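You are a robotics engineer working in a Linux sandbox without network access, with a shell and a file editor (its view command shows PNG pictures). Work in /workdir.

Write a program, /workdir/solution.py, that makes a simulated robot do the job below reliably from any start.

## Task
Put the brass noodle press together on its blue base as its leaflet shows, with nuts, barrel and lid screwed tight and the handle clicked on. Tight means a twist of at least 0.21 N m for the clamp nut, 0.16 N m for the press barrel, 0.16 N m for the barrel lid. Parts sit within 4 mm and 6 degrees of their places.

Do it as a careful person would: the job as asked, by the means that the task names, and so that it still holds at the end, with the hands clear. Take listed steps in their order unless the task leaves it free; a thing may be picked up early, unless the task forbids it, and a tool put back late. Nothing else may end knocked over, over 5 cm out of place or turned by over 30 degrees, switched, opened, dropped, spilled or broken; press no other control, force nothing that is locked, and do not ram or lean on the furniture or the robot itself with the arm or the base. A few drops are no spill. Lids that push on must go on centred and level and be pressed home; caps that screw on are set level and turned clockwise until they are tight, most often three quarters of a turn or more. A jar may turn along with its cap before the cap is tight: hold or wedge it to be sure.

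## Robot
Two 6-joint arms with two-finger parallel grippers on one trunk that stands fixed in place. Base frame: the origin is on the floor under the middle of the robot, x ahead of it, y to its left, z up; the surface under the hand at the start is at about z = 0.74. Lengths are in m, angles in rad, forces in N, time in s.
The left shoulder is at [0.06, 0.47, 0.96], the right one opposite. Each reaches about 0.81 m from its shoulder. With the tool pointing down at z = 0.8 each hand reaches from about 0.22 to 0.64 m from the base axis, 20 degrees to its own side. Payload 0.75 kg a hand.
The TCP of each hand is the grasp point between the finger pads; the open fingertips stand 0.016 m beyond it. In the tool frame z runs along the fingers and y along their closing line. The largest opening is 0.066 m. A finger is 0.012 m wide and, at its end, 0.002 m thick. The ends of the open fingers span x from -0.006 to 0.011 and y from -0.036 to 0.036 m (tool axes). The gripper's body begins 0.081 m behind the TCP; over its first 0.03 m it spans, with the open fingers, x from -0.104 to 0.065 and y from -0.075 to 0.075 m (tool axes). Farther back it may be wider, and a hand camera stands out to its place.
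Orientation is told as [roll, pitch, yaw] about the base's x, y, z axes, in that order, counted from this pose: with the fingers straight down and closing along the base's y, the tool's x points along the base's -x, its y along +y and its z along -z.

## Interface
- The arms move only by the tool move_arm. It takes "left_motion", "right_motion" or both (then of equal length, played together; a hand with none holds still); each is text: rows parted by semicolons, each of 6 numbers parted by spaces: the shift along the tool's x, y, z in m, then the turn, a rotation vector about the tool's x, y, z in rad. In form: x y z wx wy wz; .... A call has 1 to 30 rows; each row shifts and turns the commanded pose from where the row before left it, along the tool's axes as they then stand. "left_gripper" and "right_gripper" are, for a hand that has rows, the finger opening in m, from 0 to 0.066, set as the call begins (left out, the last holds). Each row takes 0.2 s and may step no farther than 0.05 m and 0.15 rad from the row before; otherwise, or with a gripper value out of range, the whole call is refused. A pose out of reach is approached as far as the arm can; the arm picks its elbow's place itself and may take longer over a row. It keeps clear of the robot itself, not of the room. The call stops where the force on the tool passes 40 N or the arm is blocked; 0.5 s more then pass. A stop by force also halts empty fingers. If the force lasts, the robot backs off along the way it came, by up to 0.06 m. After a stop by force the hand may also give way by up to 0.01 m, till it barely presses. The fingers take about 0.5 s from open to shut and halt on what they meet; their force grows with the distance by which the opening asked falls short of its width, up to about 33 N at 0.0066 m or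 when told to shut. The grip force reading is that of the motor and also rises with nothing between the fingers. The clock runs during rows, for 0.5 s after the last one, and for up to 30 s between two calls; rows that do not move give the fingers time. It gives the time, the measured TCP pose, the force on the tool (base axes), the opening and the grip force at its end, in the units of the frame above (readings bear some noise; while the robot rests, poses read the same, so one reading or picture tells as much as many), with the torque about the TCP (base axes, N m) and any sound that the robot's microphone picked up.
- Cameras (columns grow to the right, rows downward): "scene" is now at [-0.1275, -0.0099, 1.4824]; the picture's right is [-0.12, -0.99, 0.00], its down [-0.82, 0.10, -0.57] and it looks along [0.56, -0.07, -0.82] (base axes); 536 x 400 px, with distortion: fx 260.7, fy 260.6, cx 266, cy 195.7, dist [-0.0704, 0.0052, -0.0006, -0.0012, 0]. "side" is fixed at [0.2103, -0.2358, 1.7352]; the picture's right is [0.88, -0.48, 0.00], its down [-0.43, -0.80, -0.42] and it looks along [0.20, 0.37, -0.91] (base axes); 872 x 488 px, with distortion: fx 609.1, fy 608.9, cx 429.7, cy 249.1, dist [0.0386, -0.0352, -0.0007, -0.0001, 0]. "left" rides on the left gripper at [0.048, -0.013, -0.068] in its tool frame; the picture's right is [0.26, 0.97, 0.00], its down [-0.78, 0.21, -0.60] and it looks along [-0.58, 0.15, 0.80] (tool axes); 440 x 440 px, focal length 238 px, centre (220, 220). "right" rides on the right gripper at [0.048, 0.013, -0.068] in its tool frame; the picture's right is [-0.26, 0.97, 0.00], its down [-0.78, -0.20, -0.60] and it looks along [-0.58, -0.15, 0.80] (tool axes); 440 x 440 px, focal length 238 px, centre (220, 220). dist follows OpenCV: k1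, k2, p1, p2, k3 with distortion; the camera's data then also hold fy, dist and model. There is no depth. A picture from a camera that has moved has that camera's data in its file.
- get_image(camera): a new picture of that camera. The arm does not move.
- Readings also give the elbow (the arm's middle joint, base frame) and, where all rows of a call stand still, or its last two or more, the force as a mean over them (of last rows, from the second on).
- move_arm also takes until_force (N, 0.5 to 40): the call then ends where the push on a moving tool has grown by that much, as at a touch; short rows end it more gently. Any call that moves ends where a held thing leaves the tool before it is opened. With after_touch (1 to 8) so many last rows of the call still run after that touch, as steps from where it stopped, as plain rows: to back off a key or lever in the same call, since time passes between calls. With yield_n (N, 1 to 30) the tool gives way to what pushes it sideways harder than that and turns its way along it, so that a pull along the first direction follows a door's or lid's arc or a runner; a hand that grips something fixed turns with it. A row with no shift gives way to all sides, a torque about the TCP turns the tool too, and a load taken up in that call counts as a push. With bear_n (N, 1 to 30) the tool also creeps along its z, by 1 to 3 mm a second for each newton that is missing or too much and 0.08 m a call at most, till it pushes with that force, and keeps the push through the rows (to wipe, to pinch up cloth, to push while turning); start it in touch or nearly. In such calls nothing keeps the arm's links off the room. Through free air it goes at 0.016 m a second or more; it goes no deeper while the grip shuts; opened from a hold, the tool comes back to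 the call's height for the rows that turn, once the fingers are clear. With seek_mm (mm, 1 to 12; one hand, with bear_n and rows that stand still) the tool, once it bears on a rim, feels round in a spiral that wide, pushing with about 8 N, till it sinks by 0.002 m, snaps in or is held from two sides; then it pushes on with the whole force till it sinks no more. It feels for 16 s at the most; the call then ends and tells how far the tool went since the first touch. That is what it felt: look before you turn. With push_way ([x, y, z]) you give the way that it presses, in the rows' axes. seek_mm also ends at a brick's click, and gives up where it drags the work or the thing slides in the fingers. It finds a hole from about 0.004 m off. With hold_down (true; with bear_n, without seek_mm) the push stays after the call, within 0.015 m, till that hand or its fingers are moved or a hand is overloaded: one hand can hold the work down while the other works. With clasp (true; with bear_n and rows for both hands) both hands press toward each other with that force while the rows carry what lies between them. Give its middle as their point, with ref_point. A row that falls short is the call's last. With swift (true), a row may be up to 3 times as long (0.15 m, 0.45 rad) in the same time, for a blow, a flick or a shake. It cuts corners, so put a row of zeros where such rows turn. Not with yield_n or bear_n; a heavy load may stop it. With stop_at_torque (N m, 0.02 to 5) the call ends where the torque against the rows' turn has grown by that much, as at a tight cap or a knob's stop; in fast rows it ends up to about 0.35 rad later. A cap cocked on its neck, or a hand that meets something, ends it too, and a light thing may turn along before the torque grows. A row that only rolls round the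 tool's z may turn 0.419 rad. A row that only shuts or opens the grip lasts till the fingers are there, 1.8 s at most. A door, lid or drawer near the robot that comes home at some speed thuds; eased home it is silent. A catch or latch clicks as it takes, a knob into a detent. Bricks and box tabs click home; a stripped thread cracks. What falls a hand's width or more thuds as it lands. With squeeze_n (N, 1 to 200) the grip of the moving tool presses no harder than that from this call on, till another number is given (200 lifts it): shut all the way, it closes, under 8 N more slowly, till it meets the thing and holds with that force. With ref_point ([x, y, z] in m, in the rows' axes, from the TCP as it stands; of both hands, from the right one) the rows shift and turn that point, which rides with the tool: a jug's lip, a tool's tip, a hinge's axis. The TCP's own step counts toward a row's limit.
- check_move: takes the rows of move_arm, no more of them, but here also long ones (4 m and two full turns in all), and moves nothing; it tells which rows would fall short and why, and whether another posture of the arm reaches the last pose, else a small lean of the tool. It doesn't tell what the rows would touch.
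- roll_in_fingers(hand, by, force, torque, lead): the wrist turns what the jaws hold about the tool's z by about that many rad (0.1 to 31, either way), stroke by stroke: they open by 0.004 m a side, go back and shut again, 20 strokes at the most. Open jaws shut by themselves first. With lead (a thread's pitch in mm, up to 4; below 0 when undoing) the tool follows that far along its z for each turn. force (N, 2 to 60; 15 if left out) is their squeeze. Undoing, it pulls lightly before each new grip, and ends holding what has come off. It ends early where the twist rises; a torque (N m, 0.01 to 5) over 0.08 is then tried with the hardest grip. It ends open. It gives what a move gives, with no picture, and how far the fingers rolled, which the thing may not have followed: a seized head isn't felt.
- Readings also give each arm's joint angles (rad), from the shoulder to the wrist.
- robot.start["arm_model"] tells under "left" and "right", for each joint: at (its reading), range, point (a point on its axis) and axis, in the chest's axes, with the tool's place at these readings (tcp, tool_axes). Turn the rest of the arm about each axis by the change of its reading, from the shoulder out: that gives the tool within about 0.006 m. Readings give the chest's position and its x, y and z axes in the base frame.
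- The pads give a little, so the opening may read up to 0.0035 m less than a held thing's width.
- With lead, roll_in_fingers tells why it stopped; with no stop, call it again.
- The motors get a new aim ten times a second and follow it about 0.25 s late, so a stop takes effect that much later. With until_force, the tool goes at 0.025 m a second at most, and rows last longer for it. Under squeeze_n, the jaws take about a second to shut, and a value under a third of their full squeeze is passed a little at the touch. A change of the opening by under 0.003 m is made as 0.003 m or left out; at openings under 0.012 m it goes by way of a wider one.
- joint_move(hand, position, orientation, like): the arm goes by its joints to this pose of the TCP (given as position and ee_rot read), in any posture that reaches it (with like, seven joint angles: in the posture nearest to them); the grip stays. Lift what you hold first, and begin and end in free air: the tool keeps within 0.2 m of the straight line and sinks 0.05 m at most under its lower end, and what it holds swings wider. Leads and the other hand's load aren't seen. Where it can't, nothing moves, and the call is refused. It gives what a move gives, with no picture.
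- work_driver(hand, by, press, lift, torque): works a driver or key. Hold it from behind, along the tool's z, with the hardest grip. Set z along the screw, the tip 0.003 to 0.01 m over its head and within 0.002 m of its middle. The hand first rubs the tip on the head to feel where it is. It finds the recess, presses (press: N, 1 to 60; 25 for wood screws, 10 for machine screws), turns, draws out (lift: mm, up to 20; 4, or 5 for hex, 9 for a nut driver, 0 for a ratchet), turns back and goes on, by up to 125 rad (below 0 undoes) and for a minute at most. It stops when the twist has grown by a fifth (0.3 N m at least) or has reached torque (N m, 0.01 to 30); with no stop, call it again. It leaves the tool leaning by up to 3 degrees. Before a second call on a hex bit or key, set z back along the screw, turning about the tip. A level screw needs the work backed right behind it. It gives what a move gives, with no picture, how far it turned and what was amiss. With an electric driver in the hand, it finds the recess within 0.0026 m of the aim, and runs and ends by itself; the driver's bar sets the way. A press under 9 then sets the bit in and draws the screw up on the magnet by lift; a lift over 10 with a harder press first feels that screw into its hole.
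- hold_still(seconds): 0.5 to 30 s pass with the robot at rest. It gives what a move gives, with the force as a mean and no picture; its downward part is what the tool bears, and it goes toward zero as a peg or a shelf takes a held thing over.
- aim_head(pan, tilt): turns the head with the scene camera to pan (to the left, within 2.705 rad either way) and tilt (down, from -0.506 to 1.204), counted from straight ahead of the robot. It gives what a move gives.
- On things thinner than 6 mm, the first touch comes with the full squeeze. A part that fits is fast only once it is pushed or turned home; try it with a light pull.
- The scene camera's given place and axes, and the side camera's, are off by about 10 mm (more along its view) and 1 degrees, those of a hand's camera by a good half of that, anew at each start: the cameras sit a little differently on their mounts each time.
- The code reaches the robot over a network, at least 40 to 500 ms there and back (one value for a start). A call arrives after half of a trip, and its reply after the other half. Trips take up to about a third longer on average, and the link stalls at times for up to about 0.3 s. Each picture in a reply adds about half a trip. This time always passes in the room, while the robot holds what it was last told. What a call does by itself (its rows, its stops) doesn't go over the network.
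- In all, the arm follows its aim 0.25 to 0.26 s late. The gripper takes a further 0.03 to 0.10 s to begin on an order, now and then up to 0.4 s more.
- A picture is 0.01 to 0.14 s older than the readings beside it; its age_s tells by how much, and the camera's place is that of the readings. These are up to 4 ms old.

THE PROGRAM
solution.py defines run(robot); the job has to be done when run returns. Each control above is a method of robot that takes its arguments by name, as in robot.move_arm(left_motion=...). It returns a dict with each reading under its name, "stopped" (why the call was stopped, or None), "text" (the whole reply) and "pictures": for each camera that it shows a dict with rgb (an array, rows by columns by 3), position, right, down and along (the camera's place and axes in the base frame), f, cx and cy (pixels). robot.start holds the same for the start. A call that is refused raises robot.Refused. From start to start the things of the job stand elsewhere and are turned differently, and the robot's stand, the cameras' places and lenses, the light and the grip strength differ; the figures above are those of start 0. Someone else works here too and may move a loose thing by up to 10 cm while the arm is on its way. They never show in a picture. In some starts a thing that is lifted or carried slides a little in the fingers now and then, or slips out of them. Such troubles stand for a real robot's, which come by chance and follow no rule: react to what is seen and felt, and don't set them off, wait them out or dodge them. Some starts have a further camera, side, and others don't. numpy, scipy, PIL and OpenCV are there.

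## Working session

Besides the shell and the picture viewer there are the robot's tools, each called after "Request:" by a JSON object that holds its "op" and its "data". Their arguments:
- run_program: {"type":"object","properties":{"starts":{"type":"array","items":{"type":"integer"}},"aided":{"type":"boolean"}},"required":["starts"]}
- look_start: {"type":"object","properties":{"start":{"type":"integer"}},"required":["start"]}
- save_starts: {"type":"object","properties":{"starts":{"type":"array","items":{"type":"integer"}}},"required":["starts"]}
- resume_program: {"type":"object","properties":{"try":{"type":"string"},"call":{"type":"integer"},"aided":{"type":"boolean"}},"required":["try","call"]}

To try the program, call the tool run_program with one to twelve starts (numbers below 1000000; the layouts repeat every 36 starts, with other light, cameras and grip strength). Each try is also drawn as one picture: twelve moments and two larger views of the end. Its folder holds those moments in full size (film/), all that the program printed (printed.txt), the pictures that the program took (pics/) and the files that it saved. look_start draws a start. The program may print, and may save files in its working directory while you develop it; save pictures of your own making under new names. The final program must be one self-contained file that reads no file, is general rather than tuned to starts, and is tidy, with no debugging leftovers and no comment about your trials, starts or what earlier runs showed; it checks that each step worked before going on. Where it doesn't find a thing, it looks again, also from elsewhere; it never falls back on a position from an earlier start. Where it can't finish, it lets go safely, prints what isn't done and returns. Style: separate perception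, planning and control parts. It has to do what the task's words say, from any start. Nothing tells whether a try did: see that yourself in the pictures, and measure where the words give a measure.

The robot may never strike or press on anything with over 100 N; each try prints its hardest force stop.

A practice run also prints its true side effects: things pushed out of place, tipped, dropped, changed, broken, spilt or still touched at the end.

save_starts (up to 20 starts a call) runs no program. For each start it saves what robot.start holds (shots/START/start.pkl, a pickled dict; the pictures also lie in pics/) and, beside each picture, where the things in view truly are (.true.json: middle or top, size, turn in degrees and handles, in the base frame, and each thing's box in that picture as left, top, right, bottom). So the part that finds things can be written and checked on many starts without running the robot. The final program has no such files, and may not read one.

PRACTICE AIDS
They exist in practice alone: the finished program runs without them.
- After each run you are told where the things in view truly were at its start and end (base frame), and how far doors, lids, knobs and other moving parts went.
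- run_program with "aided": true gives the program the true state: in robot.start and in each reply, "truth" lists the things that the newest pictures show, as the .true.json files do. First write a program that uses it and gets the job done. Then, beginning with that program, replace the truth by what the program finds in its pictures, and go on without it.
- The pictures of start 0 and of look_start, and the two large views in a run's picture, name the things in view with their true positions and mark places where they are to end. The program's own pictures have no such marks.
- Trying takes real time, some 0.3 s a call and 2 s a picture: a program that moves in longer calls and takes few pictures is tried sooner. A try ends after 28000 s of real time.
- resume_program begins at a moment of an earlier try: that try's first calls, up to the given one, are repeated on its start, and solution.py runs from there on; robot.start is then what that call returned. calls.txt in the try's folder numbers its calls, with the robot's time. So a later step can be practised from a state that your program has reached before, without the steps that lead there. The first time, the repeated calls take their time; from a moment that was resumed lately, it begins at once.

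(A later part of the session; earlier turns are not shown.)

```bash
cd /workdir && cat tools/build.sh && cat exp/full.py && wc -l src/*.py && tools/build.sh exp/full.py && python -c "import solution; print('ok')"
```

```text
#!/bin/bash
# usage: build.sh [experiment file]  -> solution.py with dev harness ; build.sh final -> clean
cd /workdir
if [ "$1" = final ]; then cat src/*.py > solution.py; else cat src/*.py tools/dev.py $@ > solution.py; fi
python3 -c "import ast;ast.parse(open('solution.py').read())"
REPLAY = ()
def trace(job, r):
    W = job.world; depth = [0]
    def brief(x):
        if isinstance(x, (Thing, Arm, HandModel)): return x.name
        if isinstance(x, Move): return 'move(%s %s c%.1f tilt%.0f%s)' % (x.start.thing.name, x.hand.name, x.cost, angle_between(x.start.stance(x.hand, x.grasp).tool[:3, 2], -UP) / DEG, '' if not x.goal else ' ->seat' if x.goal.seat else ' ->%s %s' % (x.goal.T[:2, 3].round(3), 'up' if is_upright(x.goal.T) else 'lying'))
        if isinstance(x, float): return '%.4g' % x
        return ''
    def state(arm, part=None):
        h = arm.name; t = job.fitter.held_by(arm) or part; s = 'w%.1f F%s M%.2f' % (arm.opening / MM, np.round(r.last[h + '_contact_force']).astype(int), r.last[h + '_torque'][2])
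        if t and t.known and W['base'].known:
            T = inverse(W['base'].pose()) @ t.pose(); s += ' %s%s lean%s' % (t.name, (T[:3, 3] / MM).round(1), (T[:2, 2] / DEG).round(1))
        return s
    def wrap_(obj, name):
        f = getattr(obj, name)
        def g(*a, **k):
            arm = next((x for x in a if isinstance(x, Arm)), None); part = next((x for x in a if isinstance(x, Thing)), None)
            log('%d t%.0f' % (r.n, r.last['time_s']), ' ' * depth[0] + name, *filter(None, map(brief, a)), state(arm, part) if arm and name in ('_wiggle', 'let_go') else ''); depth[0] += 1; t0 = _time.process_time()
            try: out = f(*a, **k)
            except Trouble as e: log('%d' % r.n, ' ' * depth[0], 'TROUBLE in', name, e, state(arm, part) if arm else ''); raise
            finally: depth[0] -= 1
            if name == '_turn': log('      turned %.0f' % (len(out[0]) * TURN_STEP / DEG), 'RESISTED' * bool(out[1]))
            elif arm and name in ('insert', '_pass_gate', '_wiggle', 'inspect', 'click_home', 'put_down'): log('      after', name, state(arm, part))
            if name in ('survey', 'find_missing') and _time.process_time() - t0 > .5: log('      things', '; '.join('%s %s%s' % (t.name, t.shape.middle(t.pose()).round(3), '' if is_upright(t.pose()) else 'L') for t in W.known()), 'cpu %.0f' % (_time.process_time() - t0))
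            return out
        setattr(obj, name, g)
    for n in ('survey', 'find_missing', 'fit', 'find_on_press', 'clear_hands'): wrap_(job, n)
    for n in ('pick', 'put_down', 'insert', '_pass_gate', '_wiggle', '_turn', 'screw_home', '_back_off', 'click_home', 'inspect', 'let_go', 'approach'): wrap_(job.fitter, n)
    follow = job.finder.follow
    def f2(view):
        c0 = view.camera.copy(); before = {t: t.local.copy() for t in job.finder.parts()}; follow(view); d = twist_between(c0, view.camera); s = ''
        for t, L in before.items():
            e = twist_between(L, t.local)
            if t.seen > 40 or t.missed or t.held: s += ' %s%s%.2f' % (t.name[:2] + t.name[3:][-1:] * (t.kind == 'nut'), '!MISSED' if t.missed else '*' if t.held else ':', t.match) + ('(%.1fmm %.1fdeg)' % (norm(e[3:]) / MM, norm(e[:3]) / DEG) if norm(e[3:]) > 1.5 * MM or norm(e[:3]) > 2 * DEG else '')
        log('%d        look %s %.1fdeg %.1fmm%s' % (r.n, view.hand.name[0], norm(d[:3]) / DEG, norm(d[3:]) / MM, s))
        if OVERLAY: cv2.imwrite(OVERLAY + 'ov%04d.jpg' % r.n, overlay(W, view))
    job.finder.follow = f2
OVERLAY = './'
def run(robot):
    global LOG
    LOG = open('dev.txt', 'w'); r = DevRobot(robot, *REPLAY); job = Job(r); trace(job, r); job.run(); log('END', r.n, r.last['time_s'], 'cpu', _time.process_time())
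   189 src/a_geometry.py
   228 src/b_shapes.py
   385 src/c_vision.py
   255 src/c_w_find.py
   385 src/d_plan.py
   155 src/e_control.py
   324 src/f_handling.py
   187 src/g_job.py
  2108 total
ok
```

```bash
cd /workdir && cat src/a_geometry.py src/b_shapes.py
```

```text
import contextlib
import copy
import functools
import itertools

import cv2
import numpy as np

MM = 1e-3
DEG = np.pi / 180
TABLE = 0.74
UP = np.array([0.0, 0.0, 1.0])
HANDS = ("left", "right")


class Trouble(Exception):
    """A step did not work as planned."""


# ======================================================================================
# Geometry and kinematics
# ======================================================================================

def rot(vector):
    return cv2.Rodrigues(np.asarray(vector, float))[0]


def rotvec(R):
    return cv2.Rodrigues(np.ascontiguousarray(R))[0].ravel()


def rot_x(a):
    c, s = np.cos(a), np.sin(a)
    return np.array([[1.0, 0, 0], [0, c, -s], [0, s, c]])


def rot_y(a):
    c, s = np.cos(a), np.sin(a)
    return np.array([[c, 0, s], [0, 1.0, 0], [-s, 0, c]])


def rot_z(a):
    c, s = np.cos(a), np.sin(a)
    return np.array([[c, -s, 0], [s, c, 0], [0, 0, 1.0]])


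def pose(R=None, p=(0, 0, 0)):
    T = np.eye(4)
    if R is not None:
        T[:3, :3] = R
    T[:3, 3] = p
    return T


def inverse(T):
    return pose(T[:3, :3].T, -T[:3, :3].T @ T[:3, 3])


def apply(T, points):
    return np.asarray(points) @ T[:3, :3].T + T[:3, 3]


def shifted(T, by):
    return pose(T[:3, :3], T[:3, 3] + by)


def raised(T, by):
    return shifted(T, UP * by)


def spun(T, angle):
    """A pose turned about its own z."""
    return T @ pose(rot_z(angle))


def levelled(T):
    return pose(turn_onto(T[:3, 2], UP) @ T[:3, :3], T[:3, 3])


def is_upright(T):
    return T[2, 2] > 0.7


def nudged(T, twist):
    """T turned about its own origin and shifted, both in its parent's axes."""
    return pose(rot(twist[:3]) @ T[:3, :3], T[:3, 3] + twist[3:])


def twist_between(A, B):
    return np.r_[rotvec(B[:3, :3] @ A[:3, :3].T), B[:3, 3] - A[:3, 3]]


def unit(v):
    return v / (np.linalg.norm(v, axis=-1, keepdims=True) + 1e-12)


def norm(v):
    return float(np.linalg.norm(v))


def angle_between(a, b):
    return float(np.arccos(np.clip(unit(a) @ unit(b), -1, 1)))


def turn_onto(a, b):
    """The least rotation that takes direction a onto direction b."""
    return rot(unit(np.cross(a, b)) * angle_between(a, b))


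def wrap(angle, period=2 * np.pi):
    return (angle + period / 2) % period - period / 2


def heading(v):
    return float(np.arctan2(v[1], v[0]))


def orthonormal(M):
    u, _, vt = np.linalg.svd(M)
    return u @ vt


TOOL_DOWN = np.diag([-1.0, 1.0, -1.0])
SHOULDER = {"left": np.array([0.06, 0.47, 0.96]), "right": np.array([0.06, -0.47, 0.96])}
MIRROR = {"left": -1.0, "right": 1.0}
UPPER_ARM, UPPER_ARM_BEND, FOREARM, HAND_LENGTH = np.hypot(0.3, 0.06), np.arctan2(0.06, 0.3), 0.3, 0.2
JOINT_LOW = np.array([-3.0, -1.7, 0.38, -2.6, 0.25, -2.98])
JOINT_HIGH = np.array([3.0, 1.19, 2.9, 2.6, 2.15, 2.98])
OPEN = 0.066
TIP = 0.016


def read_pose(reply, hand):
    roll, pitch, yaw = reply[hand + "_ee_rot"]
    return pose(rot_z(yaw) @ rot_y(pitch) @ rot_x(roll) @ TOOL_DOWN, reply[hand + "_position"])


def arm_links(hand, q):
    """Elbow, wrist and tool pose for six joint angles."""
    m = MIRROR[hand]
    R = rot_z(m * q[0])
    elbow = SHOULDER[hand] + (R @ rot_y(q[1] + UPPER_ARM_BEND))[:, 2] * UPPER_ARM
    R = R @ rot_y(q[1] + q[2])
    wrist = elbow + R[:, 2] * FOREARM
    R = R @ rot_z(m * q[3]) @ rot_y(q[4]) @ rot_z(m * q[5])
    return elbow, wrist, pose(R, wrist + R[:, 2] * HAND_LENGTH)


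def forward(hand, q):
    return arm_links(hand, q)[2]


def joints_for(hand, T):
    """Joint angles for a tool pose; beyond reach they are those of the stretched arm."""
    m = MIRROR[hand]
    w = T[:3, 3] - HAND_LENGTH * T[:3, 2] - SHOULDER[hand]
    d = norm(w)
    lean = np.arctan2(np.hypot(w[0], w[1]), w[2])
    upper = lean - np.arccos(np.clip((UPPER_ARM ** 2 + d * d - FOREARM ** 2) / (2 * UPPER_ARM * d), -1, 1))
    fore = lean + np.arccos(np.clip((FOREARM ** 2 + d * d - UPPER_ARM ** 2) / (2 * FOREARM * d), -1, 1))
    M = (rot_z(heading(w)) @ rot_y(fore)).T @ T[:3, :3]
    return np.array([m * heading(w), upper - UPPER_ARM_BEND, fore - upper + UPPER_ARM_BEND,
                     m * np.arctan2(M[1, 2], M[0, 2]), np.arccos(np.clip(M[2, 2], -1, 1)),
                     m * np.arctan2(M[2, 1], -M[2, 0])])


def within_limits(q, margin=0.0):
    return bool(np.all(q > JOINT_LOW + margin) and np.all(q < JOINT_HIGH - margin))


def gravity_levers(q):
    """Levers of the arm's weight about the shoulder and the elbow."""
    hand = np.sin(q[1] + q[2] + q[4] * np.cos(q[3])) * HAND_LENGTH
    elbow = np.sin(q[1] + q[2]) * FOREARM + 0.5 * hand
    return np.sin(q[1] + UPPER_ARM_BEND) * UPPER_ARM + 0.6 * elbow, elbow


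def straight_path(hand, start, goal, step=0.03, turn=0.1):
    """Joint angles along a straight tool path, with the last joint turning evenly."""
    A, B = forward(hand, start), forward(hand, goal)
    swing = angle_between(A[:3, 2], B[:3, 2]) + np.abs(goal - start) @ [0.7, 0, 0, 0.4, 0, 1]
    count = int(np.ceil(max(norm(B[:3, 3] - A[:3, 3]) / step, swing / turn, 1)))
    path = []
    for t in np.arange(1, count) / count:
        axis = A[:3, 2] * (1 - t) + B[:3, 2] * t
        q = joints_for(hand, pose(turn_onto(A[:3, 2], axis) @ A[:3, :3], A[:3, 3] * (1 - t) + B[:3, 3] * t))
        q[5] = start[5] * (1 - t) + goal[5] * t
        path.append(q)
    return path + [goal]


# ======================================================================================
# Perception: shapes of the things (sizes in mm, origin under the middle, z up)
# ======================================================================================

def slab_interval(origin, ray, low, high):
    ray = np.where(np.abs(ray) < 1e-9, 1e-9, ray)
    a, b = (low - origin) / ray, (high - origin) / ray
    return np.minimum(a, b), np.maximum(a, b)


def cylinder_interval(origin, ray, radius):
    a = (ray[:, :2] ** 2).sum(1) + 1e-12
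    b = (origin[:, :2] * ray[:, :2]).sum(1)
    disc = b * b - a * ((origin[:, :2] ** 2).sum(1) - radius ** 2)
    root = np.sqrt(np.maximum(disc, 0))
    return np.where(disc > 0, (-b - root) / a, 9.0), np.where(disc > 0, (-b + root) / a, -9.0)


class Solid:
    """A tube, or a box if `size` holds two half widths; it runs from z0 to z1 in `frame`."""

    def __init__(self, z0, z1, size, bore=0.0, x=0.0, frame=None, outline=1.0):
        self.z0, self.z1, self.bore = z0 * MM, z1 * MM, bore * MM
        self.size = np.asarray(size) * MM
        self.round = self.size.ndim == 0
        self.frame = pose(p=(x * MM, 0, 0)) if frame is None else frame
        self.back = inverse(self.frame)
        self.outline = outline if self.round else 0.0

    def moved(self, T):
        moved = copy.copy(self)
        moved.frame, moved.back = T @ self.frame, inverse(T @ self.frame)
        return moved

    def hides(self, points, eye, skin=0.25 * MM):
        origin = apply(self.back, points)
        ray = apply(self.back, eye) - origin
        spans = [slab_interval(origin[:, 2], ray[:, 2], self.z0 + skin, self.z1 - skin)]
        if self.round:
            spans.append(cylinder_interval(origin, ray, self.size - skin))
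        else:
            spans += [slab_interval(origin[:, i], ray[:, i], skin - self.size[i], self.size[i] - skin)
                      for i in (0, 1)]
        enter = np.maximum(np.max([s[0] for s in spans], 0), 0)
        leave = np.minimum(np.min([s[1] for s in spans], 0), 1)
        hit = enter < leave
        if self.bore:
            bore_in, bore_out = cylinder_interval(origin, ray, self.bore + skin)
            hit &= (bore_in > enter) | (bore_out < leave)
        return hit

    def distance(self, points):
        p = apply(self.back, points)
        along = np.maximum(self.z0 - p[:, 2], p[:, 2] - self.z1)
        if self.round:
            radial = np.hypot(p[:, 0], p[:, 1])
            gaps = [along, np.maximum(radial - self.size, (self.bore or -1) - radial)]
        else:
            gaps = [along, np.abs(p[:, 0]) - self.size[0], np.abs(p[:, 1]) - self.size[1]]
        return np.linalg.norm(np.maximum(gaps, 0), axis=0) + np.minimum(np.max(gaps, 0), 0)

    def silhouette(self, eye):
        e = apply(self.back, eye)
        spread = np.arccos(min(1.0, self.size / max(np.hypot(e[0], e[1]), 1e-6)))
        sides = []
        for a in (heading(e) - spread, heading(e) + spread):
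            x, y = self.size / MM * np.cos(a), self.size / MM * np.sin(a)
            sides.append(line((x, y, self.z0 / MM), (x, y, self.z1 / MM), self.outline))
        return moved_edges(self.frame, np.vstack(sides))


def line(a, b, weight=1.0, spacing=4.0):
    """Edge samples: rows of point, tangent as long as the sample, weight."""
    a, b = np.array(a, float), np.array(b, float)
    n = int(np.clip(norm(b - a) / spacing, 4, 28))
    t = (np.arange(n)[:, None] + 0.5) / n
    return np.c_[(a + (b - a) * t) * MM, np.tile((b - a) / n * MM, (n, 1)), np.full(n, weight)]


def circle(z, radius, weight=1.0, x=0.0):
    n = int(np.clip(2.5 * radius, 16, 56))
    a = (np.arange(n) + 0.5) * 2 * np.pi / n
    points = np.c_[x + radius * np.cos(a), radius * np.sin(a), np.full(n, z)]
    return np.c_[points * MM, np.c_[-np.sin(a), np.cos(a), 0 * a] * 2 * np.pi * radius / n * MM, np.full(n, weight)]


def rectangle(z, half_x, half_y, weight=1.0):
    corners = [(half_x, half_y, z), (-half_x, half_y, z), (-half_x, -half_y, z), (half_x, -half_y, z)]
    return np.vstack([line(corners[i - 1], corners[i], weight) for i in range(4)])


def moved_edges(T, edges):
    return np.c_[apply(T, edges[:, :3]), edges[:, 3:6] @ T[:3, :3].T, edges[:, 6]]


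class Shape:
    """Solids, edges and a patch of known tint. `period` is the turn after which it looks the same (0: any)."""

    def __init__(self, solids, edges, tint, patches, radius, height, period=0.0, bulk=None):
        self.solids, self.bulk, self.fixed_edges = solids, bulk or solids, np.vstack(edges)
        self.tint, self.patch = tint, np.vstack(patches)[:, :3]
        self.radius, self.height, self.period = radius * MM, height * MM, period

    def joined(self, others):
        """This shape with others on it, each given with its pose."""
        whole = copy.copy(self)
        whole.solids = self.solids + [s.moved(T) for shape, T in others for s in shape.solids]
        whole.fixed_edges = np.vstack([self.fixed_edges] + [moved_edges(T, shape.fixed_edges) for shape, T in others])
        return whole

    def middle(self, T):
        return apply(T, (0, 0, self.height / 2))

    def outline(self, T):
        return apply(T, self.fixed_edges[:, :3])

    def edges(self, eye):
        return np.vstack([self.fixed_edges] + [s.silhouette(eye) for s in self.solids if s.outline])

    def hides(self, points, eye):
        return np.any([s.hides(points, eye) for s in self.solids], 0)

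    def distance(self, points):
        return np.min([s.distance(points) for s in self.bulk], 0)


POST_X = 78.0
HANDLE_BAR = pose(rot_y(np.pi / 2), (0, 0, 20 * MM))
LEAFLET_FACE = pose(rot_x(61 * DEG), (0, -21 * MM, 133.5 * MM))
SHAPES = {
    "base": Shape(
        [Solid(5.5, 15, (99.5, 61.5)), Solid(15, 19.5, 56.7, 53, outline=0)]
        + [Solid(15, 84.7, 8.2, x=x) for x in (-POST_X, POST_X)]
        + [Solid(84.7, 108, 3.9, x=x, outline=0.6) for x in (-POST_X, POST_X)],
        [rectangle(15, 99.5, 61.5), rectangle(6, 99.7, 61.7, 0.5), circle(18, 52.9, 0.6), circle(15, 56.7, 0.4)]
        + [circle(z, r, w, x) for x in (-POST_X, POST_X)
           for z, r, w in ((84.7, 8.3, 1), (15, 8.2, 0.4), (109.2, 3.0, 0.7))],
        "cool", [rectangle(15, 91, 53)], 118, 109, np.pi),
    "dish": Shape(
        [Solid(0, 30, 51.5, 49.5, outline=0.4), Solid(0, 2.5, 51.5, outline=0)],
        [circle(29.5, 52.0), circle(1, 51.2, 0.4)],
        "grey", [circle(3, 25), circle(16, 49)], 52, 30),
    "bridge": Shape(
        [Solid(0, 9, (95, 29), 15), Solid(9, 16.7, 25.3, 21.2, outline=0)],
        [rectangle(9, 95, 29), rectangle(0, 95, 29, 0.4), circle(9, 4.45, 1, -POST_X), circle(9, 4.45, 1, POST_X),
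         circle(9, 14.9), circle(15.3, 21.2, 0.6), circle(16.7, 25.3, 0.6), circle(9, 25.3, 0.4)],
        "grey", [rectangle(9, 66, 22)], 99, 17, np.pi),
    "nut": Shape(
        [Solid(0, 15, 14.7, outline=0.5)],
        [circle(15, 14.75), circle(15, 3.8), circle(0, 14.75, 0.4)],
        "grey", [circle(15, 9.5)], 15, 15),
    "die": Shape(
        [Solid(0, 14.8, 20.4, outline=0.6)],
        [circle(16, 18.9, 0.7), circle(14.8, 20.4), circle(1, 20.3, 0.5)],
        "brass", [circle(16, 8), circle(16, 15)], 20.5, 16),
    "barrel": Shape(
        [Solid(0, 18.6, 29.7, 26, outline=0.7), Solid(10, 18.6, 29.7, 18.2, outline=0), Solid(18.6, 94.5, 22.2, 18.2)],
        [circle(0, 29.7, 0.6), circle(18.6, 29.8), circle(18.6, 22.2, 0.6), circle(94.5, 22.2), circle(94, 18.2)],
        "brass", [circle(18.7, 26), circle(40, 22.3), circle(70, 22.3)], 30, 95),
    "plunger": Shape(
        [Solid(0, 13.5, 17.2, outline=0.6), Solid(13.5, 125.5, 5.4)],
        [circle(13.5, 17.0), circle(1, 17.2, 0.5), circle(126, 4.5, 0.7)],
        "brass", [circle(13.5, 11.5), circle(7, 17.3)], 17.5, 126),
    "lid": Shape(
        [Solid(0, 19, 27.8, 6, outline=0.5)],
        [circle(19, 27.9), circle(19, 6.0), circle(0, 27.9, 0.5)],
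        "brass", [circle(19, 13), circle(19, 23)], 28, 19),
    "handle": Shape(
        [Solid(0, 25.2, 14, outline=0.6), Solid(-55, 55, 7.5, frame=HANDLE_BAR)],
        [circle(28, 11.0), circle(25.2, 14.0, 0.7), circle(0, 13.9, 0.4)]
        + [moved_edges(HANDLE_BAR, circle(z, 7.0, 0.6)) for z in (-55, 55)],
        "brass", [circle(28, 6)], 55, 28, np.pi),
    "leaflet": Shape(
        [Solid(-70, 0, (210, 150), frame=LEAFLET_FACE)],
        [moved_edges(LEAFLET_FACE, rectangle(0, 210, 150))],
        "grey", [moved_edges(LEAFLET_FACE, line((-190, -138, 0), (190, -138, 0)))], 270, 265, 2 * np.pi),
    "stand": Shape(
        [Solid(122, 130.5, 97, 76, outline=0)], [circle(130.5, 97), circle(130.5, 76)],
        "grey", [circle(130.5, 87)], 97, 143, bulk=[Solid(0, 143, 97)]),
    "spreader": Shape(
        [Solid(0, 12, 28, outline=0), Solid(12, 29, 6)], [circle(12, 28), circle(29, 6, 0.6)],
        "grey", [circle(12, 14)], 29, 29),
    "cap": Shape([Solid(0, 16, 14.5, outline=0.5)], [circle(16.5, 13.3), circle(0, 14.7, 0.4)], "brass", [circle(16, 7)], 15, 16),
    "knob": Shape([Solid(0, 18, 13.3, outline=0.5)], [circle(18.5, 13), circle(0, 13.3, 0.4)], "red", [circle(18, 7)], 14, 18),
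}


PINCH = np.array([0.0035, 0.0, 0.0125])


def finger_edges(opening):
    """The outline of both fingers as the hand's camera sees it, in tool axes."""
    y, edges = opening / 2 / MM, []
    for s in (-1, 1):
        edges += [line((-17.3, s * (y + 4.5), -30), (-0.9, s * y, 15), spacing=3),
                  line((0.1, s * y, 16), (7.7, s * y, 16), spacing=3),
                  line((8.9, s * (y + 3.4), 15), (15.9, s * (y + 17.6), -19), spacing=3)]
    return np.vstack(edges)


def finger_points(opening, side):
    """Points on one finger, in tool axes."""
    z = np.array([16, 11, 5, -2, -10, -19, -29, -40, -51, -62, -73])
    low, high, inner, outer = (np.interp(-z, (-16, 19, 57), v)
                               for v in ((-1, -14, -28), (9, 16, 23), (0, 3.5, 7), (3, 17.5, 29)))
    return np.vstack([np.c_[x, side * (y + opening / 2 / MM), z]
                      for x in (low, (low + high) / 2, high) for y in (inner, outer)]) * MM


def box_points(*spans, spacing=17):
    axes = [np.linspace(low, high, int((high - low) / spacing) + 2) for low, high in spans]
    points = np.stack(np.meshgrid(*axes), -1).reshape(-1, 3)
    return points[np.any((points == points.min(0)) | (points == points.max(0)), 1)] * MM


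GRIPPER_BODY = np.vstack([box_points((-30, 18), (-76, 76), (-103, -78)),
                          box_points((-40, 24), (-24, 24), (-210, -100), spacing=25),
                          box_points((32, 65), (-22, 22), (-93, -75)),
                          box_points((-115, -60), (-22, 22), (-142, -98), spacing=23)])


def gripper_points(opening):
    """Points on the gripper in tool axes, and the room that each needs."""
    fingers = np.vstack([finger_points(opening, side) for side in (-1, 1)])
    room = np.r_[np.interp(fingers[:, 2], (-0.06, TIP), (4 * MM, 0.5 * MM)), np.full(len(GRIPPER_BODY), 7 * MM)]
    return np.vstack([fingers, GRIPPER_BODY]), room
```

Request:
{"op": "run_program", "data": {"starts": [16,20,21,2]}}

```text
start 16: the program ran to its end; ended at 1361 s after 627 calls; force stops 0; side effects: none; picture: runs/018_start16/film.png
truly, at the start (base frame, m): press base middle [0.429, -0.028, 0.794], turned -89.0 degrees; enamel dish middle [0.44, 0.196, 0.755], turned 177.0 degrees; press bridge middle [0.256, 0.218, 0.748], turned 80.0 degrees; pierced die middle [0.389, -0.309, 0.748], turned 113.0 degrees; plunger middle [0.454, -0.233, 0.803], turned 97.0 degrees; clamp nut middle [0.316, 0.009, 0.747], turned -30.0 degrees; clamp nut middle [0.226, -0.252, 0.747], turned -72.0 degrees; press barrel middle [0.306, -0.076, 0.767], turned 88.0 degrees; barrel lid middle [0.561, -0.235, 0.749], turned 109.0 degrees; cross handle middle [0.295, -0.227, 0.754], turned -107.0 degrees; pot stand middle [0.435, -0.48, 0.811], turned -90.0 degrees; flame spreader middle [0.275, -0.415, 0.754], turned -90.0 degrees; filler cap middle [0.275, -0.5, 0.748], turned 90.0 degrees; press leaflet middle [0.631, 0.044, 0.873], turned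 -93.0 degrees; wick knob middle [0.275, -0.575, 0.749], turned 90.0 degrees
truly, at the end (base frame, m): press base middle [0.429, -0.028, 0.794], turned -89.0 degrees; enamel dish middle [0.429, -0.029, 0.772], turned 128.0 degrees; press bridge middle [0.428, -0.027, 0.833], turned 91.0 degrees; pierced die middle [0.428, -0.027, 0.843], turned -36.0 degrees; plunger middle [0.428, -0.028, 0.914], turned 90.0 degrees; clamp nut middle [0.428, 0.05, 0.842], turned -163.0 degrees; clamp nut middle [0.43, -0.106, 0.842], turned -68.0 degrees; press barrel middle [0.428, -0.027, 0.884], turned 114.0 degrees; barrel lid middle [0.428, -0.027, 0.93], turned 48.0 degrees; cross handle middle [0.428, -0.028, 0.979], turned 91.0 degrees; pot stand middle [0.435, -0.48, 0.811], turned -90.0 degrees; flame spreader middle [0.275, -0.415, 0.754], turned -90.0 degrees; filler cap middle [0.275, -0.5, 0.748], turned 90.0 degrees; wick knob middle [0.275, -0.575, 0.749], turned 90.0 degrees
Once more, since the dish does not go onto its seat.
The press is put together.

start 20: the program ran to its end; ended at 1220 s after 559 calls; force stops 0; side effects: none; picture: runs/018_start20/film.png
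truly, at the start (base frame, m): press base middle [0.43, 0.032, 0.794], turned 74.0 degrees; enamel dish middle [0.496, 0.259, 0.755], turned 73.0 degrees; press bridge middle [0.292, 0.197, 0.748], turned -91.0 degrees; pierced die middle [0.307, -0.221, 0.748], turned -99.0 degrees; plunger middle [0.525, -0.224, 0.803], turned 23.0 degrees; clamp nut middle [0.217, 0.312, 0.747], turned 95.0 degrees; clamp nut middle [0.249, 0.039, 0.747], turned -169.0 degrees; press barrel middle [0.423, -0.161, 0.787], turned -83.0 degrees; barrel lid middle [0.428, -0.253, 0.749], turned -116.0 degrees; cross handle middle [0.26, -0.056, 0.754], turned 132.0 degrees; pot stand middle [0.435, -0.43, 0.811], turned -90.0 degrees; flame spreader middle [0.275, -0.365, 0.754], turned -90.0 degrees; press leaflet middle [0.71, 0.093, 0.873], turned -97.0 degrees; filler cap middle [0.275, -0.45, 0.748], turned 90.0 degrees
truly, at the end (base frame, m): press base middle [0.43, 0.032, 0.794], turned 74.0 degrees; enamel dish middle [0.429, 0.031, 0.772], turned 47.0 degrees; press bridge middle [0.431, 0.033, 0.833], turned 73.0 degrees; pierced die middle [0.43, 0.033, 0.843], turned 95.0 degrees; plunger middle [0.431, 0.034, 0.914], turned 13.0 degrees; clamp nut middle [0.452, 0.107, 0.842], turned -30.0 degrees; clamp nut middle [0.408, -0.042, 0.842], turned -23.0 degrees; press barrel middle [0.431, 0.033, 0.884], turned -108.0 degrees; barrel lid middle [0.431, 0.033, 0.93], turned 69.0 degrees; cross handle middle [0.431, 0.034, 0.979], turned 74.0 degrees; pot stand middle [0.435, -0.43, 0.811], turned -90.0 degrees; filler cap middle [0.275, -0.45, 0.748], turned 90.0 degrees; flame spreader middle [0.275, -0.365, 0.754], turned -90.0 degrees; wick knob middle [0.275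, -0.525, 0.749], turned 90.0 degrees
The press is put together.

start 21: the program ran to its end; ended at 1466 s after 649 calls; force stops 0; side effects: none; picture: runs/018_start21/film.png
truly, at the start (base frame, m): press base middle [0.41, 0.125, 0.794], turned -90.0 degrees; enamel dish middle [0.455, 0.335, 0.755], turned 9.0 degrees; press bridge middle [0.272, 0.326, 0.748], turned -96.0 degrees; pierced die middle [0.283, -0.163, 0.748], turned -90.0 degrees; plunger middle [0.526, 0.061, 0.803], turned -60.0 degrees; clamp nut middle [0.28, 0.072, 0.747], turned -1.0 degrees; clamp nut middle [0.52, -0.189, 0.747], turned 99.0 degrees; press barrel middle [0.395, -0.067, 0.767], turned -178.0 degrees; barrel lid middle [0.537, -0.123, 0.749], turned -8.0 degrees; cross handle middle [0.287, -0.041, 0.754], turned -83.0 degrees; pot stand middle [0.435, -0.33, 0.811], turned -90.0 degrees; flame spreader middle [0.275, -0.265, 0.754], turned -90.0 degrees; filler cap middle [0.275, -0.35, 0.748], turned 90.0 degrees; wick knob middle [0.275, -0.425, 0.749], turned 90.0 degrees; press leaflet middle [0.708, 0.165, 0.873], turned -88.0 degrees
truly, at the end (base frame, m): press base middle [0.403, 0.13, 0.794], turned -85.0 degrees; enamel dish middle [0.402, 0.13, 0.772], turned 6.0 degrees; press bridge middle [0.402, 0.13, 0.833], turned -84.0 degrees; pierced die middle [0.402, 0.129, 0.843], turned 77.0 degrees; plunger middle [0.402, 0.13, 0.914], turned -99.0 degrees; clamp nut middle [0.41, 0.052, 0.842], turned 131.0 degrees; clamp nut middle [0.395, 0.207, 0.842], turned -88.0 degrees; press barrel middle [0.402, 0.13, 0.884], turned -34.0 degrees; barrel lid middle [0.402, 0.13, 0.93], turned 174.0 degrees; cross handle middle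 [0.402, 0.13, 0.979], turned -85.0 degrees; pot stand middle [0.435, -0.33, 0.811], turned -90.0 degrees; wick knob middle [0.275, -0.425, 0.749], turned 90.0 degrees; filler cap middle [0.275, -0.35, 0.748], turned 90.0 degrees; stove tank middle [0.41, -0.575, 0.798], turned -90.0 degrees; flame spreader middle [0.275, -0.265, 0.754], turned -90.0 degrees
Once more, since the nut 1 is not where it was.
Once more, since the hand was stopped in turning the nut 2.
Once more, since the die slipped out of the fingers.
Once more, since the plunger does not go onto its seat.
The press is put together.

start 2: the program ran to its end; ended at 722 s after 293 calls; force stops 0; side effects: none; picture: runs/018_start2/film.png
truly, at the start (base frame, m): press base middle [0.534, 0.121, 0.794], turned -91.0 degrees; enamel dish middle [0.493, 0.315, 0.755], turned 120.0 degrees; press bridge middle [0.34, 0.301, 0.748], turned -70.0 degrees; pierced die middle [0.618, -0.214, 0.748], turned -164.0 degrees; plunger middle [0.52, -0.228, 0.803], turned -81.0 degrees; clamp nut middle [0.338, 0.092, 0.747], turned -75.0 degrees; clamp nut middle [0.288, -0.076, 0.747], turned 86.0 degrees; press barrel middle [0.542, -0.106, 0.767], turned -141.0 degrees; barrel lid middle [0.394, 0.006, 0.749], turned -33.0 degrees; cross handle middle [0.391, -0.104, 0.754], turned 21.0 degrees; stove tank middle [0.46, -0.625, 0.798], turned -90.0 degrees; wick knob middle [0.325, -0.475, 0.749], turned 90.0 degrees; pot stand middle [0.485, -0.38, 0.811], turned -90.0 degrees; filler cap middle [0.325, -0.4, 0.748], turned 90.0 degrees; press leaflet middle [0.756, 0.053, 0.873], turned -80.0 degrees; flame spreader middle [0.325, -0.315, 0.754], turned -90.0 degrees
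truly, at the end (base frame, m): press base middle [0.534, 0.121, 0.794], turned -91.0 degrees; enamel dish middle [0.493, 0.315, 0.755], turned 120.0 degrees; press bridge middle [0.34, 0.301, 0.748], turned -70.0 degrees; pierced die middle [0.618, -0.214, 0.748], turned -164.0 degrees; plunger middle [0.52, -0.228, 0.803], turned -81.0 degrees; clamp nut middle [0.338, 0.092, 0.747], turned -75.0 degrees; clamp nut middle [0.288, -0.076, 0.747], turned 86.0 degrees; press barrel middle [0.542, -0.106, 0.767], turned -141.0 degrees; barrel lid middle [0.394, 0.006, 0.749], turned -33.0 degrees; cross handle middle [0.391, -0.104, 0.754], turned 21.0 degrees; pot stand middle [0.485, -0.38, 0.811], turned -90.0 degrees; filler cap middle [0.325, -0.4, 0.748], turned 90.0 degrees; wick knob middle [0.325, -0.475, 0.749], turned 90.0 degrees; flame spreader middle [0.325, -0.315, 0.754], turned -90.0 degrees
Once more, since the handle is not to be found.
Once more, since the handle is not to be found.
Once more, since the handle is not to be found.
Once more, since the handle is not to be found.
Once more, since the handle is not to be found.
Once more, since the handle is not to be found.
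Once more, since the handle is not to be found.
Once more, since the handle is not to be found.
Once more, since the handle is not to be found.
Given up, since the handle is not to be found. Not done: dish, bridge, nut 1, nut 2, die, barrel, plunger, lid, handle.
```

```bash
cd /workdir && cat src/c_vision.py
```

```text
# ======================================================================================
# Perception: pictures, and an estimate of where hands and things truly are
# ======================================================================================

EDGE_LEVEL = 0.035
OPPONENT_COLOURS = np.array([[0.33, 0.34, 0.33], [0.8, -0.8, 0], [0.4, 0.4, -0.8]], np.float32)


def sample(image, uv, method=cv2.INTER_LINEAR):
    """Image values at pixel positions of any array shape."""
    flat = np.asarray(uv, np.float32).reshape(-1, 2)
    grid = np.zeros((-(-max(len(flat), 1) // 1024) * 1024, 2), np.float32)
    grid[:len(flat)] = flat
    values = cv2.remap(image, grid.reshape(-1, 1024, 2), None, method)
    return values.reshape(len(grid), -1)[:len(flat)].reshape(uv.shape[:-1] + image.shape[2:])


def edge_tensor(rgb):
    """Per pixel, the products xx, 2xy, yy of colour gradients relative to the brightness."""
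    smooth = cv2.GaussianBlur(rgb.astype(np.float32), (0, 0), 0.7)
    level = cv2.GaussianBlur(smooth.mean(2), (0, 0), 3)[..., None] + 25
    colours = smooth @ OPPONENT_COLOURS.T
    gx, gy = cv2.Scharr(colours, -1, 1, 0) / 32 / level, cv2.Scharr(colours, -1, 0, 1) / 32 / level
    return np.dstack([(gx * gx).sum(2), 2 * (gx * gy).sum(2), (gy * gy).sum(2)])


def across(tensor, normal):
    """Squared edge strength across the given normals."""
    nx, ny = normal[..., 0], normal[..., 1]
    return np.maximum(tensor[..., 0] * nx * nx + tensor[..., 1] * nx * ny + tensor[..., 2] * ny * ny, 0)


class View:
    """One picture with its camera."""

    def __init__(self, picture):
        self.rgb = np.asarray(picture["rgb"])
        self.camera = pose(orthonormal(np.c_[picture["right"], picture["down"], picture["along"]]), picture["position"])
        self.focal = picture["f"]
        self.centre = np.array([picture["cx"], picture["cy"]]) - 0.5
        self.distortion = picture.get("dist")
        self.tensor = edge_tensor(self.rgb)
        self.soft_tensor = cv2.GaussianBlur(self.tensor, (0, 0), 0.9)
        self.usable = np.zeros(self.rgb.shape[:2], np.uint8)
        self.usable[3:-3, 3:-3] = 1
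        self.hand = self.joints = None

    def pixels(self, local):
        ray = local[..., :2] / np.maximum(local[..., 2:], 1e-3)
        if self.distortion is not None:
            r2 = np.minimum((ray * ray).sum(-1, keepdims=True), 3.0)
            ray = ray * (1 + self.distortion[0] * r2 + self.distortion[1] * r2 * r2)
        return np.clip(ray * self.focal + self.centre, -9999, 9999)

    def project(self, points):
        return self.pixels(apply(inverse(self.camera), points))

    def sees(self, uv):
        return sample(self.usable, uv, cv2.INTER_NEAREST) > 0

    def trace(self, points, tangents):
        """Pixels, normals and lengths of edge samples given in the camera's axes."""
        uv = self.pixels(points)
        along = (self.pixels(points + tangents * 0.05) - uv) * 20
        return uv, unit(along[..., ::-1] * (-1, 1)), np.linalg.norm(along, axis=-1)

    def mask(self, points):
        """Leaves out the part of the picture that a convex body covers."""
        local = apply(inverse(self.camera), points)
        local = local[local[:, 2] > 3 * MM]
        if len(local) > 2:
            hull = cv2.convexHull(np.round(self.pixels(local)).astype(np.int32))
            cv2.fillConvexPoly(self.usable, hull, 0)
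            cv2.polylines(self.usable, [hull], True, 0, 7)

    def match(self, uv, normals, spread):
        """For each edge sample, the offset to the likeliest edge in the picture and its weight."""
        offsets = np.linspace(-1, 1, 21 if spread < 1.6 else 41) * max(2.5, 2.5 * spread)
        tensor = sample(self.tensor, uv[:, None] + normals[:, None] * offsets[:, None], cv2.INTER_CUBIC)
        power = across(tensor, normals[:, None])
        level = np.sqrt(power)
        left, middle, right = level[:, :-2], level[:, 1:-1], level[:, 2:]
        odds = ((middle >= left) & (middle > right)) * middle ** 2 / (middle ** 2 + EDGE_LEVEL ** 2)
        odds = odds * np.exp(-0.5 * (offsets[1:-1] / spread) ** 2)
        best = (np.arange(len(uv)), odds.argmax(1))
        fine = (left - right)[best] / (2 * (left - 2 * middle + right)[best] - 1e-9)
        offset = offsets[1:-1][best[1]] + np.clip(fine, -0.5, 0.5) * (offsets[1] - offsets[0])
        return offset, odds[best] ** 2 / (odds.sum(1) + 0.1)

    def support(self, edges, shifts):
        """How well the picture bears out edges at each of many shifts: the sum and its greatest possible value."""
        back = inverse(self.camera)
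        local = moved_edges(back, edges)
        _, normals, lengths = self.trace(local[:, :3], local[:, 3:6])
        uv = self.pixels(local[None, :, :3] + (shifts @ back[:3, :3].T)[:, None])
        tensor = sample(self.soft_tensor, uv)
        power = across(tensor, normals)
        power = np.maximum(power - 1.5 * (tensor[..., 0] + tensor[..., 2] - power), 0)
        weights = self.sees(uv) * (np.minimum(lengths, 6) * edges[:, 6])
        return (weights * power / (power + EDGE_LEVEL ** 2)).sum(1), weights.sum(1)


class Thing:
    """A thing's pose, kept relative to the table, a hand or another thing."""

    def __init__(self, name, block):
        self.name, self.kind, self.block = name, name.split()[0], block
        self.shape = SHAPES[self.kind]
        self.parent, self.local = None, None
        self.match = self.seen = 0.0
        self.missed = False

    @property
    def known(self):
        return self.local is not None and (self.parent is None or self.parent.known)

    @property
    def held(self):
        return isinstance(self.parent, HandModel)

    def pose(self, change=None):
        local = self.local if change is None else nudged(self.local, change[self.block])
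        return local if self.parent is None else self.parent.pose(change) @ local

    def unknowns(self):
        own = list(range(self.block.start, self.block.stop))
        return own + (self.parent.unknowns() if self.parent else [])

    @property
    def place(self):
        return self.pose()[:3, 3]


class HandModel:
    """How a hand and its camera truly lie, given what the motors read.

    Its values: joint offsets (6), give of shoulder and elbow under the arm's weight (2), pose of the
    arm's foot (6), what these leave unexplained near the present posture (6), the camera's mount (6).
    """
    known = True
    LOCAL = slice(14, 20)
    LOCAL_SPREAD = np.r_[[0.25 * DEG] * 3, [1.2 * MM] * 3]
    SPREAD = np.r_[np.array([0.5, 0.8, 0.8, 1.5, 1.8, 3.5]) * DEG, 0.012, 0.02, 0.4 * DEG, 0.4 * DEG, 1e-5,
                   6 * MM, 4 * MM, 5 * MM, LOCAL_SPREAD, [0.5 * DEG] * 3, [7 * MM] * 3]

    def __init__(self, hand, start, block):
        self.name, self.block = hand, block
        self.values = np.zeros(len(self.SPREAD))
        self.joints = self.seen_at = joints_for(hand, read_pose(start, hand))
        self.opening = start[hand + "_width"]
        self.given_mount = inverse(read_pose(start, hand)) @ View(start["pictures"][hand]).camera

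    def _values(self, change):
        return self.values if change is None else self.values + change[self.block]

    def true_pose(self, joints, change=None):
        v = self._values(change)
        q = joints + v[:6]
        q[1:3] += v[6:8] * gravity_levers(joints)
        foot = SHOULDER[self.name]
        T = pose(rot(v[8:11]), foot + v[11:14]) @ shifted(forward(self.name, q), -foot)
        return nudged(T, v[self.LOCAL])

    def joints_to_reach(self, T, rounds=3):
        aim = T
        for _ in range(rounds):
            aim = nudged(aim, twist_between(self.true_pose(joints_for(self.name, aim)), T))
        return joints_for(self.name, aim)

    def pose(self, change=None):
        return self.true_pose(self.joints, change)

    def mount(self, change=None):
        return nudged(self.given_mount, self._values(change)[20:])

    def camera(self, change=None):
        return self.pose(change) @ self.mount(change)

    def unknowns(self):
        return list(range(self.block.start, self.block.stop))


def on_table_spread(shift, turn=0.0, rise=0.0):
    return np.maximum([0, 0, turn, shift, shift, rise], 1e-4)


class World:
    """One Kalman filter over both hand models and the poses of all things, fed by edges in pictures."""

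    def __init__(self, start, names):
        size = len(HandModel.SPREAD)
        self.hands = {h: HandModel(h, start, slice(i * size, (i + 1) * size)) for i, h in enumerate(HANDS)}
        self.things = {n: Thing(n, slice(2 * size + 6 * i, 2 * size + 6 * i + 6))
                       for i, n in enumerate(names)}
        self.cov = np.diag(np.r_[HandModel.SPREAD, HandModel.SPREAD, np.zeros(6 * len(names))] ** 2)
        self.table = None

    def __getitem__(self, name):
        return self.things[name]

    def known(self):
        return [t for t in self.things.values() if t.known]

    def put(self, thing, T, spread, parent=None):
        """Starts a thing's estimate anew at world pose T; `spread` is in its parent's axes."""
        thing.parent, thing.missed = parent, False
        thing.local = T.copy() if parent is None else inverse(parent.pose()) @ T
        self.cov[thing.block, :] = self.cov[:, thing.block] = 0
        self.loosen(thing, spread)

    def loosen(self, thing, spread):
        self.cov[thing.block, thing.block] += np.diag(np.asarray(spread) ** 2)

    def jacobian(self, function, unknowns):
        base, J = function(None), np.zeros((6, len(self.cov)))
        for i in set(unknowns):
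            change = np.zeros(len(self.cov))
            change[i] = 1e-4
            J[:, i] = twist_between(base, function(change)) / 1e-4
        return J

    def _age(self, hand):
        """What was learnt near the last posture fades as the arm moves on."""
        keep = np.exp(-0.01 - (norm((hand.joints - hand.seen_at) * (1, 1, 1, 1, 1, 0.4)) / 0.8))
        local = slice(hand.block.start + hand.LOCAL.start, hand.block.start + hand.LOCAL.stop)
        hand.values[hand.LOCAL] *= keep
        self.cov[local, :] *= keep
        self.cov[:, local] *= keep
        self.cov[local, local] += np.diag((1 - keep ** 2) * hand.LOCAL_SPREAD ** 2)
        hand.seen_at = hand.joints

    def _solve(self, info, pull, change):
        gain = np.linalg.solve(np.eye(len(info)) + self.cov @ info, self.cov)
        return gain @ (pull + info @ change), (gain + gain.T) / 2

    def _accept(self, change, cov):
        for hand in self.hands.values():
            hand.values = hand.values + change[hand.block]
        for thing in self.known():
            thing.local = nudged(thing.local, change[thing.block])
        self.cov = cov

    def view_from(self, hand, picture):
        self._age(hand)
        view = View(picture)
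        view.camera, view.hand, view.joints = hand.camera(), hand, hand.joints
        for side in (-1, 1):
            view.mask(apply(hand.pose(), finger_points(hand.opening, side)))
        return view

    def refit(self, views, things):
        """Fits things and cameras to earlier pictures once more."""
        for view in views:
            now, view.hand.joints = view.hand.joints, view.joints
            self._age(view.hand)
            self.update(view, things)
            view.hand.joints = now

    def hidden(self, view, points, skip=None, change=None):
        """Which points lie behind known things."""
        hidden = np.zeros(len(points), bool)
        for other in self.known():
            if other is not skip and len(points):
                back = inverse(other.pose(change))
                eye, there = apply(back, view.camera[:3, 3]), apply(back, points)
                off_ray = np.linalg.norm(np.cross(unit(there - eye), eye), axis=1)
                if off_ray.min() < np.hypot(other.shape.radius, other.shape.height):
                    hidden |= other.shape.hides(there, eye)
        return hidden

    def visible_edges(self, view, shape, T, skip=None, change=None):
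        """The edges of a shape at pose T that neither it nor other known things hide, in world axes."""
        eye = apply(inverse(T), view.camera[:3, 3])
        edges = shape.edges(eye)
        edges = moved_edges(T, edges[~shape.hides(edges[:, :3], eye)])
        return edges[~self.hidden(view, edges[:, :3], skip, change)]

    @staticmethod
    def _edge_equations(view, edges, origin, spread):
        """Normal equations for the twist of edges about `origin`, their match and their length in view."""
        back = inverse(view.camera)
        local = moved_edges(back, edges)
        uv, normals, lengths = view.trace(local[:, :3], local[:, 3:6])
        keep = view.sees(uv) & (local[:, 2] > 0.02)
        if keep.sum() < 6:
            return np.zeros((6, 6)), np.zeros(6), 0.0, 0.0
        local, edges, uv, normals = local[keep], edges[keep], uv[keep], normals[keep]
        offset, match = view.match(uv, normals, spread)
        slope = np.c_[normals, -(normals * local[:, :2]).sum(1) / local[:, 2]] * view.focal / local[:, 2:3]
        slope = slope @ back[:3, :3]
        J = np.c_[np.cross(edges[:, :3] - origin, slope), slope]
        share = np.minimum(lengths[keep], 6) * edges[:, 6]
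        weights = match * share / 4 / spread ** 2
        return J.T @ (J * weights[:, None]), J.T @ (weights * offset), match @ share / share.sum(), share.sum()

    def _fit(self, view, things, change, spreads):
        hand = view.hand
        camera_twist = self.jacobian(hand.camera, hand.unknowns())
        twists = {}
        for thing in things:
            lever = np.eye(6)
            lever[3:, :3] = np.cross(thing.place - hand.camera()[:3, 3], np.eye(3))
            twists[thing] = self.jacobian(thing.pose, thing.unknowns()) - lever @ camera_twist
        for spread in spreads:
            view.camera = hand.camera(change)
            info, pull = np.zeros_like(self.cov), np.zeros(len(self.cov))
            for thing in things:
                T = thing.pose(change)
                edges = self.visible_edges(view, thing.shape, T, thing, change)
                H, b, thing.match, thing.seen = self._edge_equations(view, edges, T[:3, 3], spread)
                info += twists[thing].T @ H @ twists[thing]
                pull += twists[thing].T @ b
            change, cov = self._solve(info, pull, change)
        return change, cov

    def update(self, view, things, guesses=(), spread=3.0, least=0.3):
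        """Fits things to a picture, starting from `guesses` (thing, pose); returns those that matched."""
        start = np.zeros(len(self.cov))
        for thing, T in guesses:
            parent = np.eye(4) if thing.parent is None else thing.parent.pose(start)
            start[thing.block] = twist_between(thing.local, inverse(parent) @ T)
        spreads = np.r_[np.geomspace(spread, 1.0, 3 + int(2 * spread)), 1.0]
        things = list(things)
        while things:
            change, cov = self._fit(view, things, start, spreads)
            good = [t for t in things if t.match > least and t.seen > 25]
            if all(t in good or t.seen == 0 for t in things):
                self._accept(change, cov)
                things = good
                break
            things = good
        view.camera = view.hand.camera()
        return things

    def calibrate_mount(self, hand, views):
        """Finds where the camera sits on its hand from the outline of the open fingers."""
        edges = finger_edges(hand.opening)
        local = moved_edges(inverse(hand.mount()), edges)
        uv, normals, _ = views[0].trace(local[:, :3], local[:, 3:6])
        middles = np.repeat([half.mean(0) for half in np.split(uv, 2)], len(uv) // 2, 0)
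        normals *= np.sign(((uv - middles) * normals).sum(1))[:, None]
        steps = np.arange(-20, 21) * MM
        shifts = np.stack(np.meshgrid(steps[7:-7], steps[7:-7], steps[::2]), -1).reshape(-1, 3)
        uv = views[0].pixels(local[None, :, :3] - shifts[:, None])
        score = 0
        for view in views:
            light = np.log(cv2.GaussianBlur(view.rgb.astype(np.float32).max(2), (0, 0), 1.5) + 15)
            outside, inside = (sample(light, np.clip(uv + side * normals, 0, len(light) - 1)) for side in (3, -3))
            score = score + np.clip(outside - inside, 0, 0.6).sum(1)
        change = np.zeros(len(self.cov))
        change[hand.block][23:] = hand.mount()[:3, :3] @ shifts[score.argmax()]
        twist = -self.jacobian(hand.mount, hand.unknowns())
        for spread in (4, 3, 2, 1.5, 1, 1, 1):
            H, b, match = np.zeros((6, 6)), np.zeros(6), 0.0
            for view in views:
                view.camera = hand.mount(change)
                dH, db, dmatch, _ = self._edge_equations(view, edges, view.camera[:3, 3], spread)
                H, b, match = H + dH * 4 / len(views), b + db * 4 / len(views), match + dmatch / len(views)
            change, cov = self._solve(twist.T @ H @ twist, twist.T @ b, change)
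        self._accept(change, cov)
        return match

    def search(self, views, shape, T, reach, turn=0.0, skip=None, frame=None):
        """The score and pose that fit best near T, shifted in the xy plane of `frame` and turned about its z."""
        frame = pose(p=shape.middle(T)) if frame is None else frame
        step = max(1.6 * min(norm(v.camera[:3, 3] - frame[:3, 3]) / v.focal for v in views), reach / 32)
        steps = np.arange(-int(reach / step) - 1, int(reach / step) + 2) * step
        shifts = np.stack(np.meshgrid(steps, steps, [0.0]), -1).reshape(-1, 3) @ frame[:3, :3].T
        count = min(int(turn * max(shape.radius, shape.height / 2) / step / 1.3), 12)
        best = (-1.0, T)
        for angle in np.linspace(-turn, turn, 2 * count + 1) if count else [0.0]:
            turned = spun(frame, angle) @ inverse(frame) @ T
            found, possible = 0.0, 0.0
            for view in views:
                edges = self.visible_edges(view, shape, turned, skip)
                if len(edges):
                    stride = 1 + len(edges) // 150
                    a, b = view.support(edges[::stride], shifts)
                    found, possible = found + a * stride, possible + b * stride
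            score = found / (possible + np.max(possible) * 0.1 + 20)
            if np.max(score) > best[0]:
                best = (float(np.max(score)), shifted(turned, shifts[np.argmax(score)]))
        return best
```

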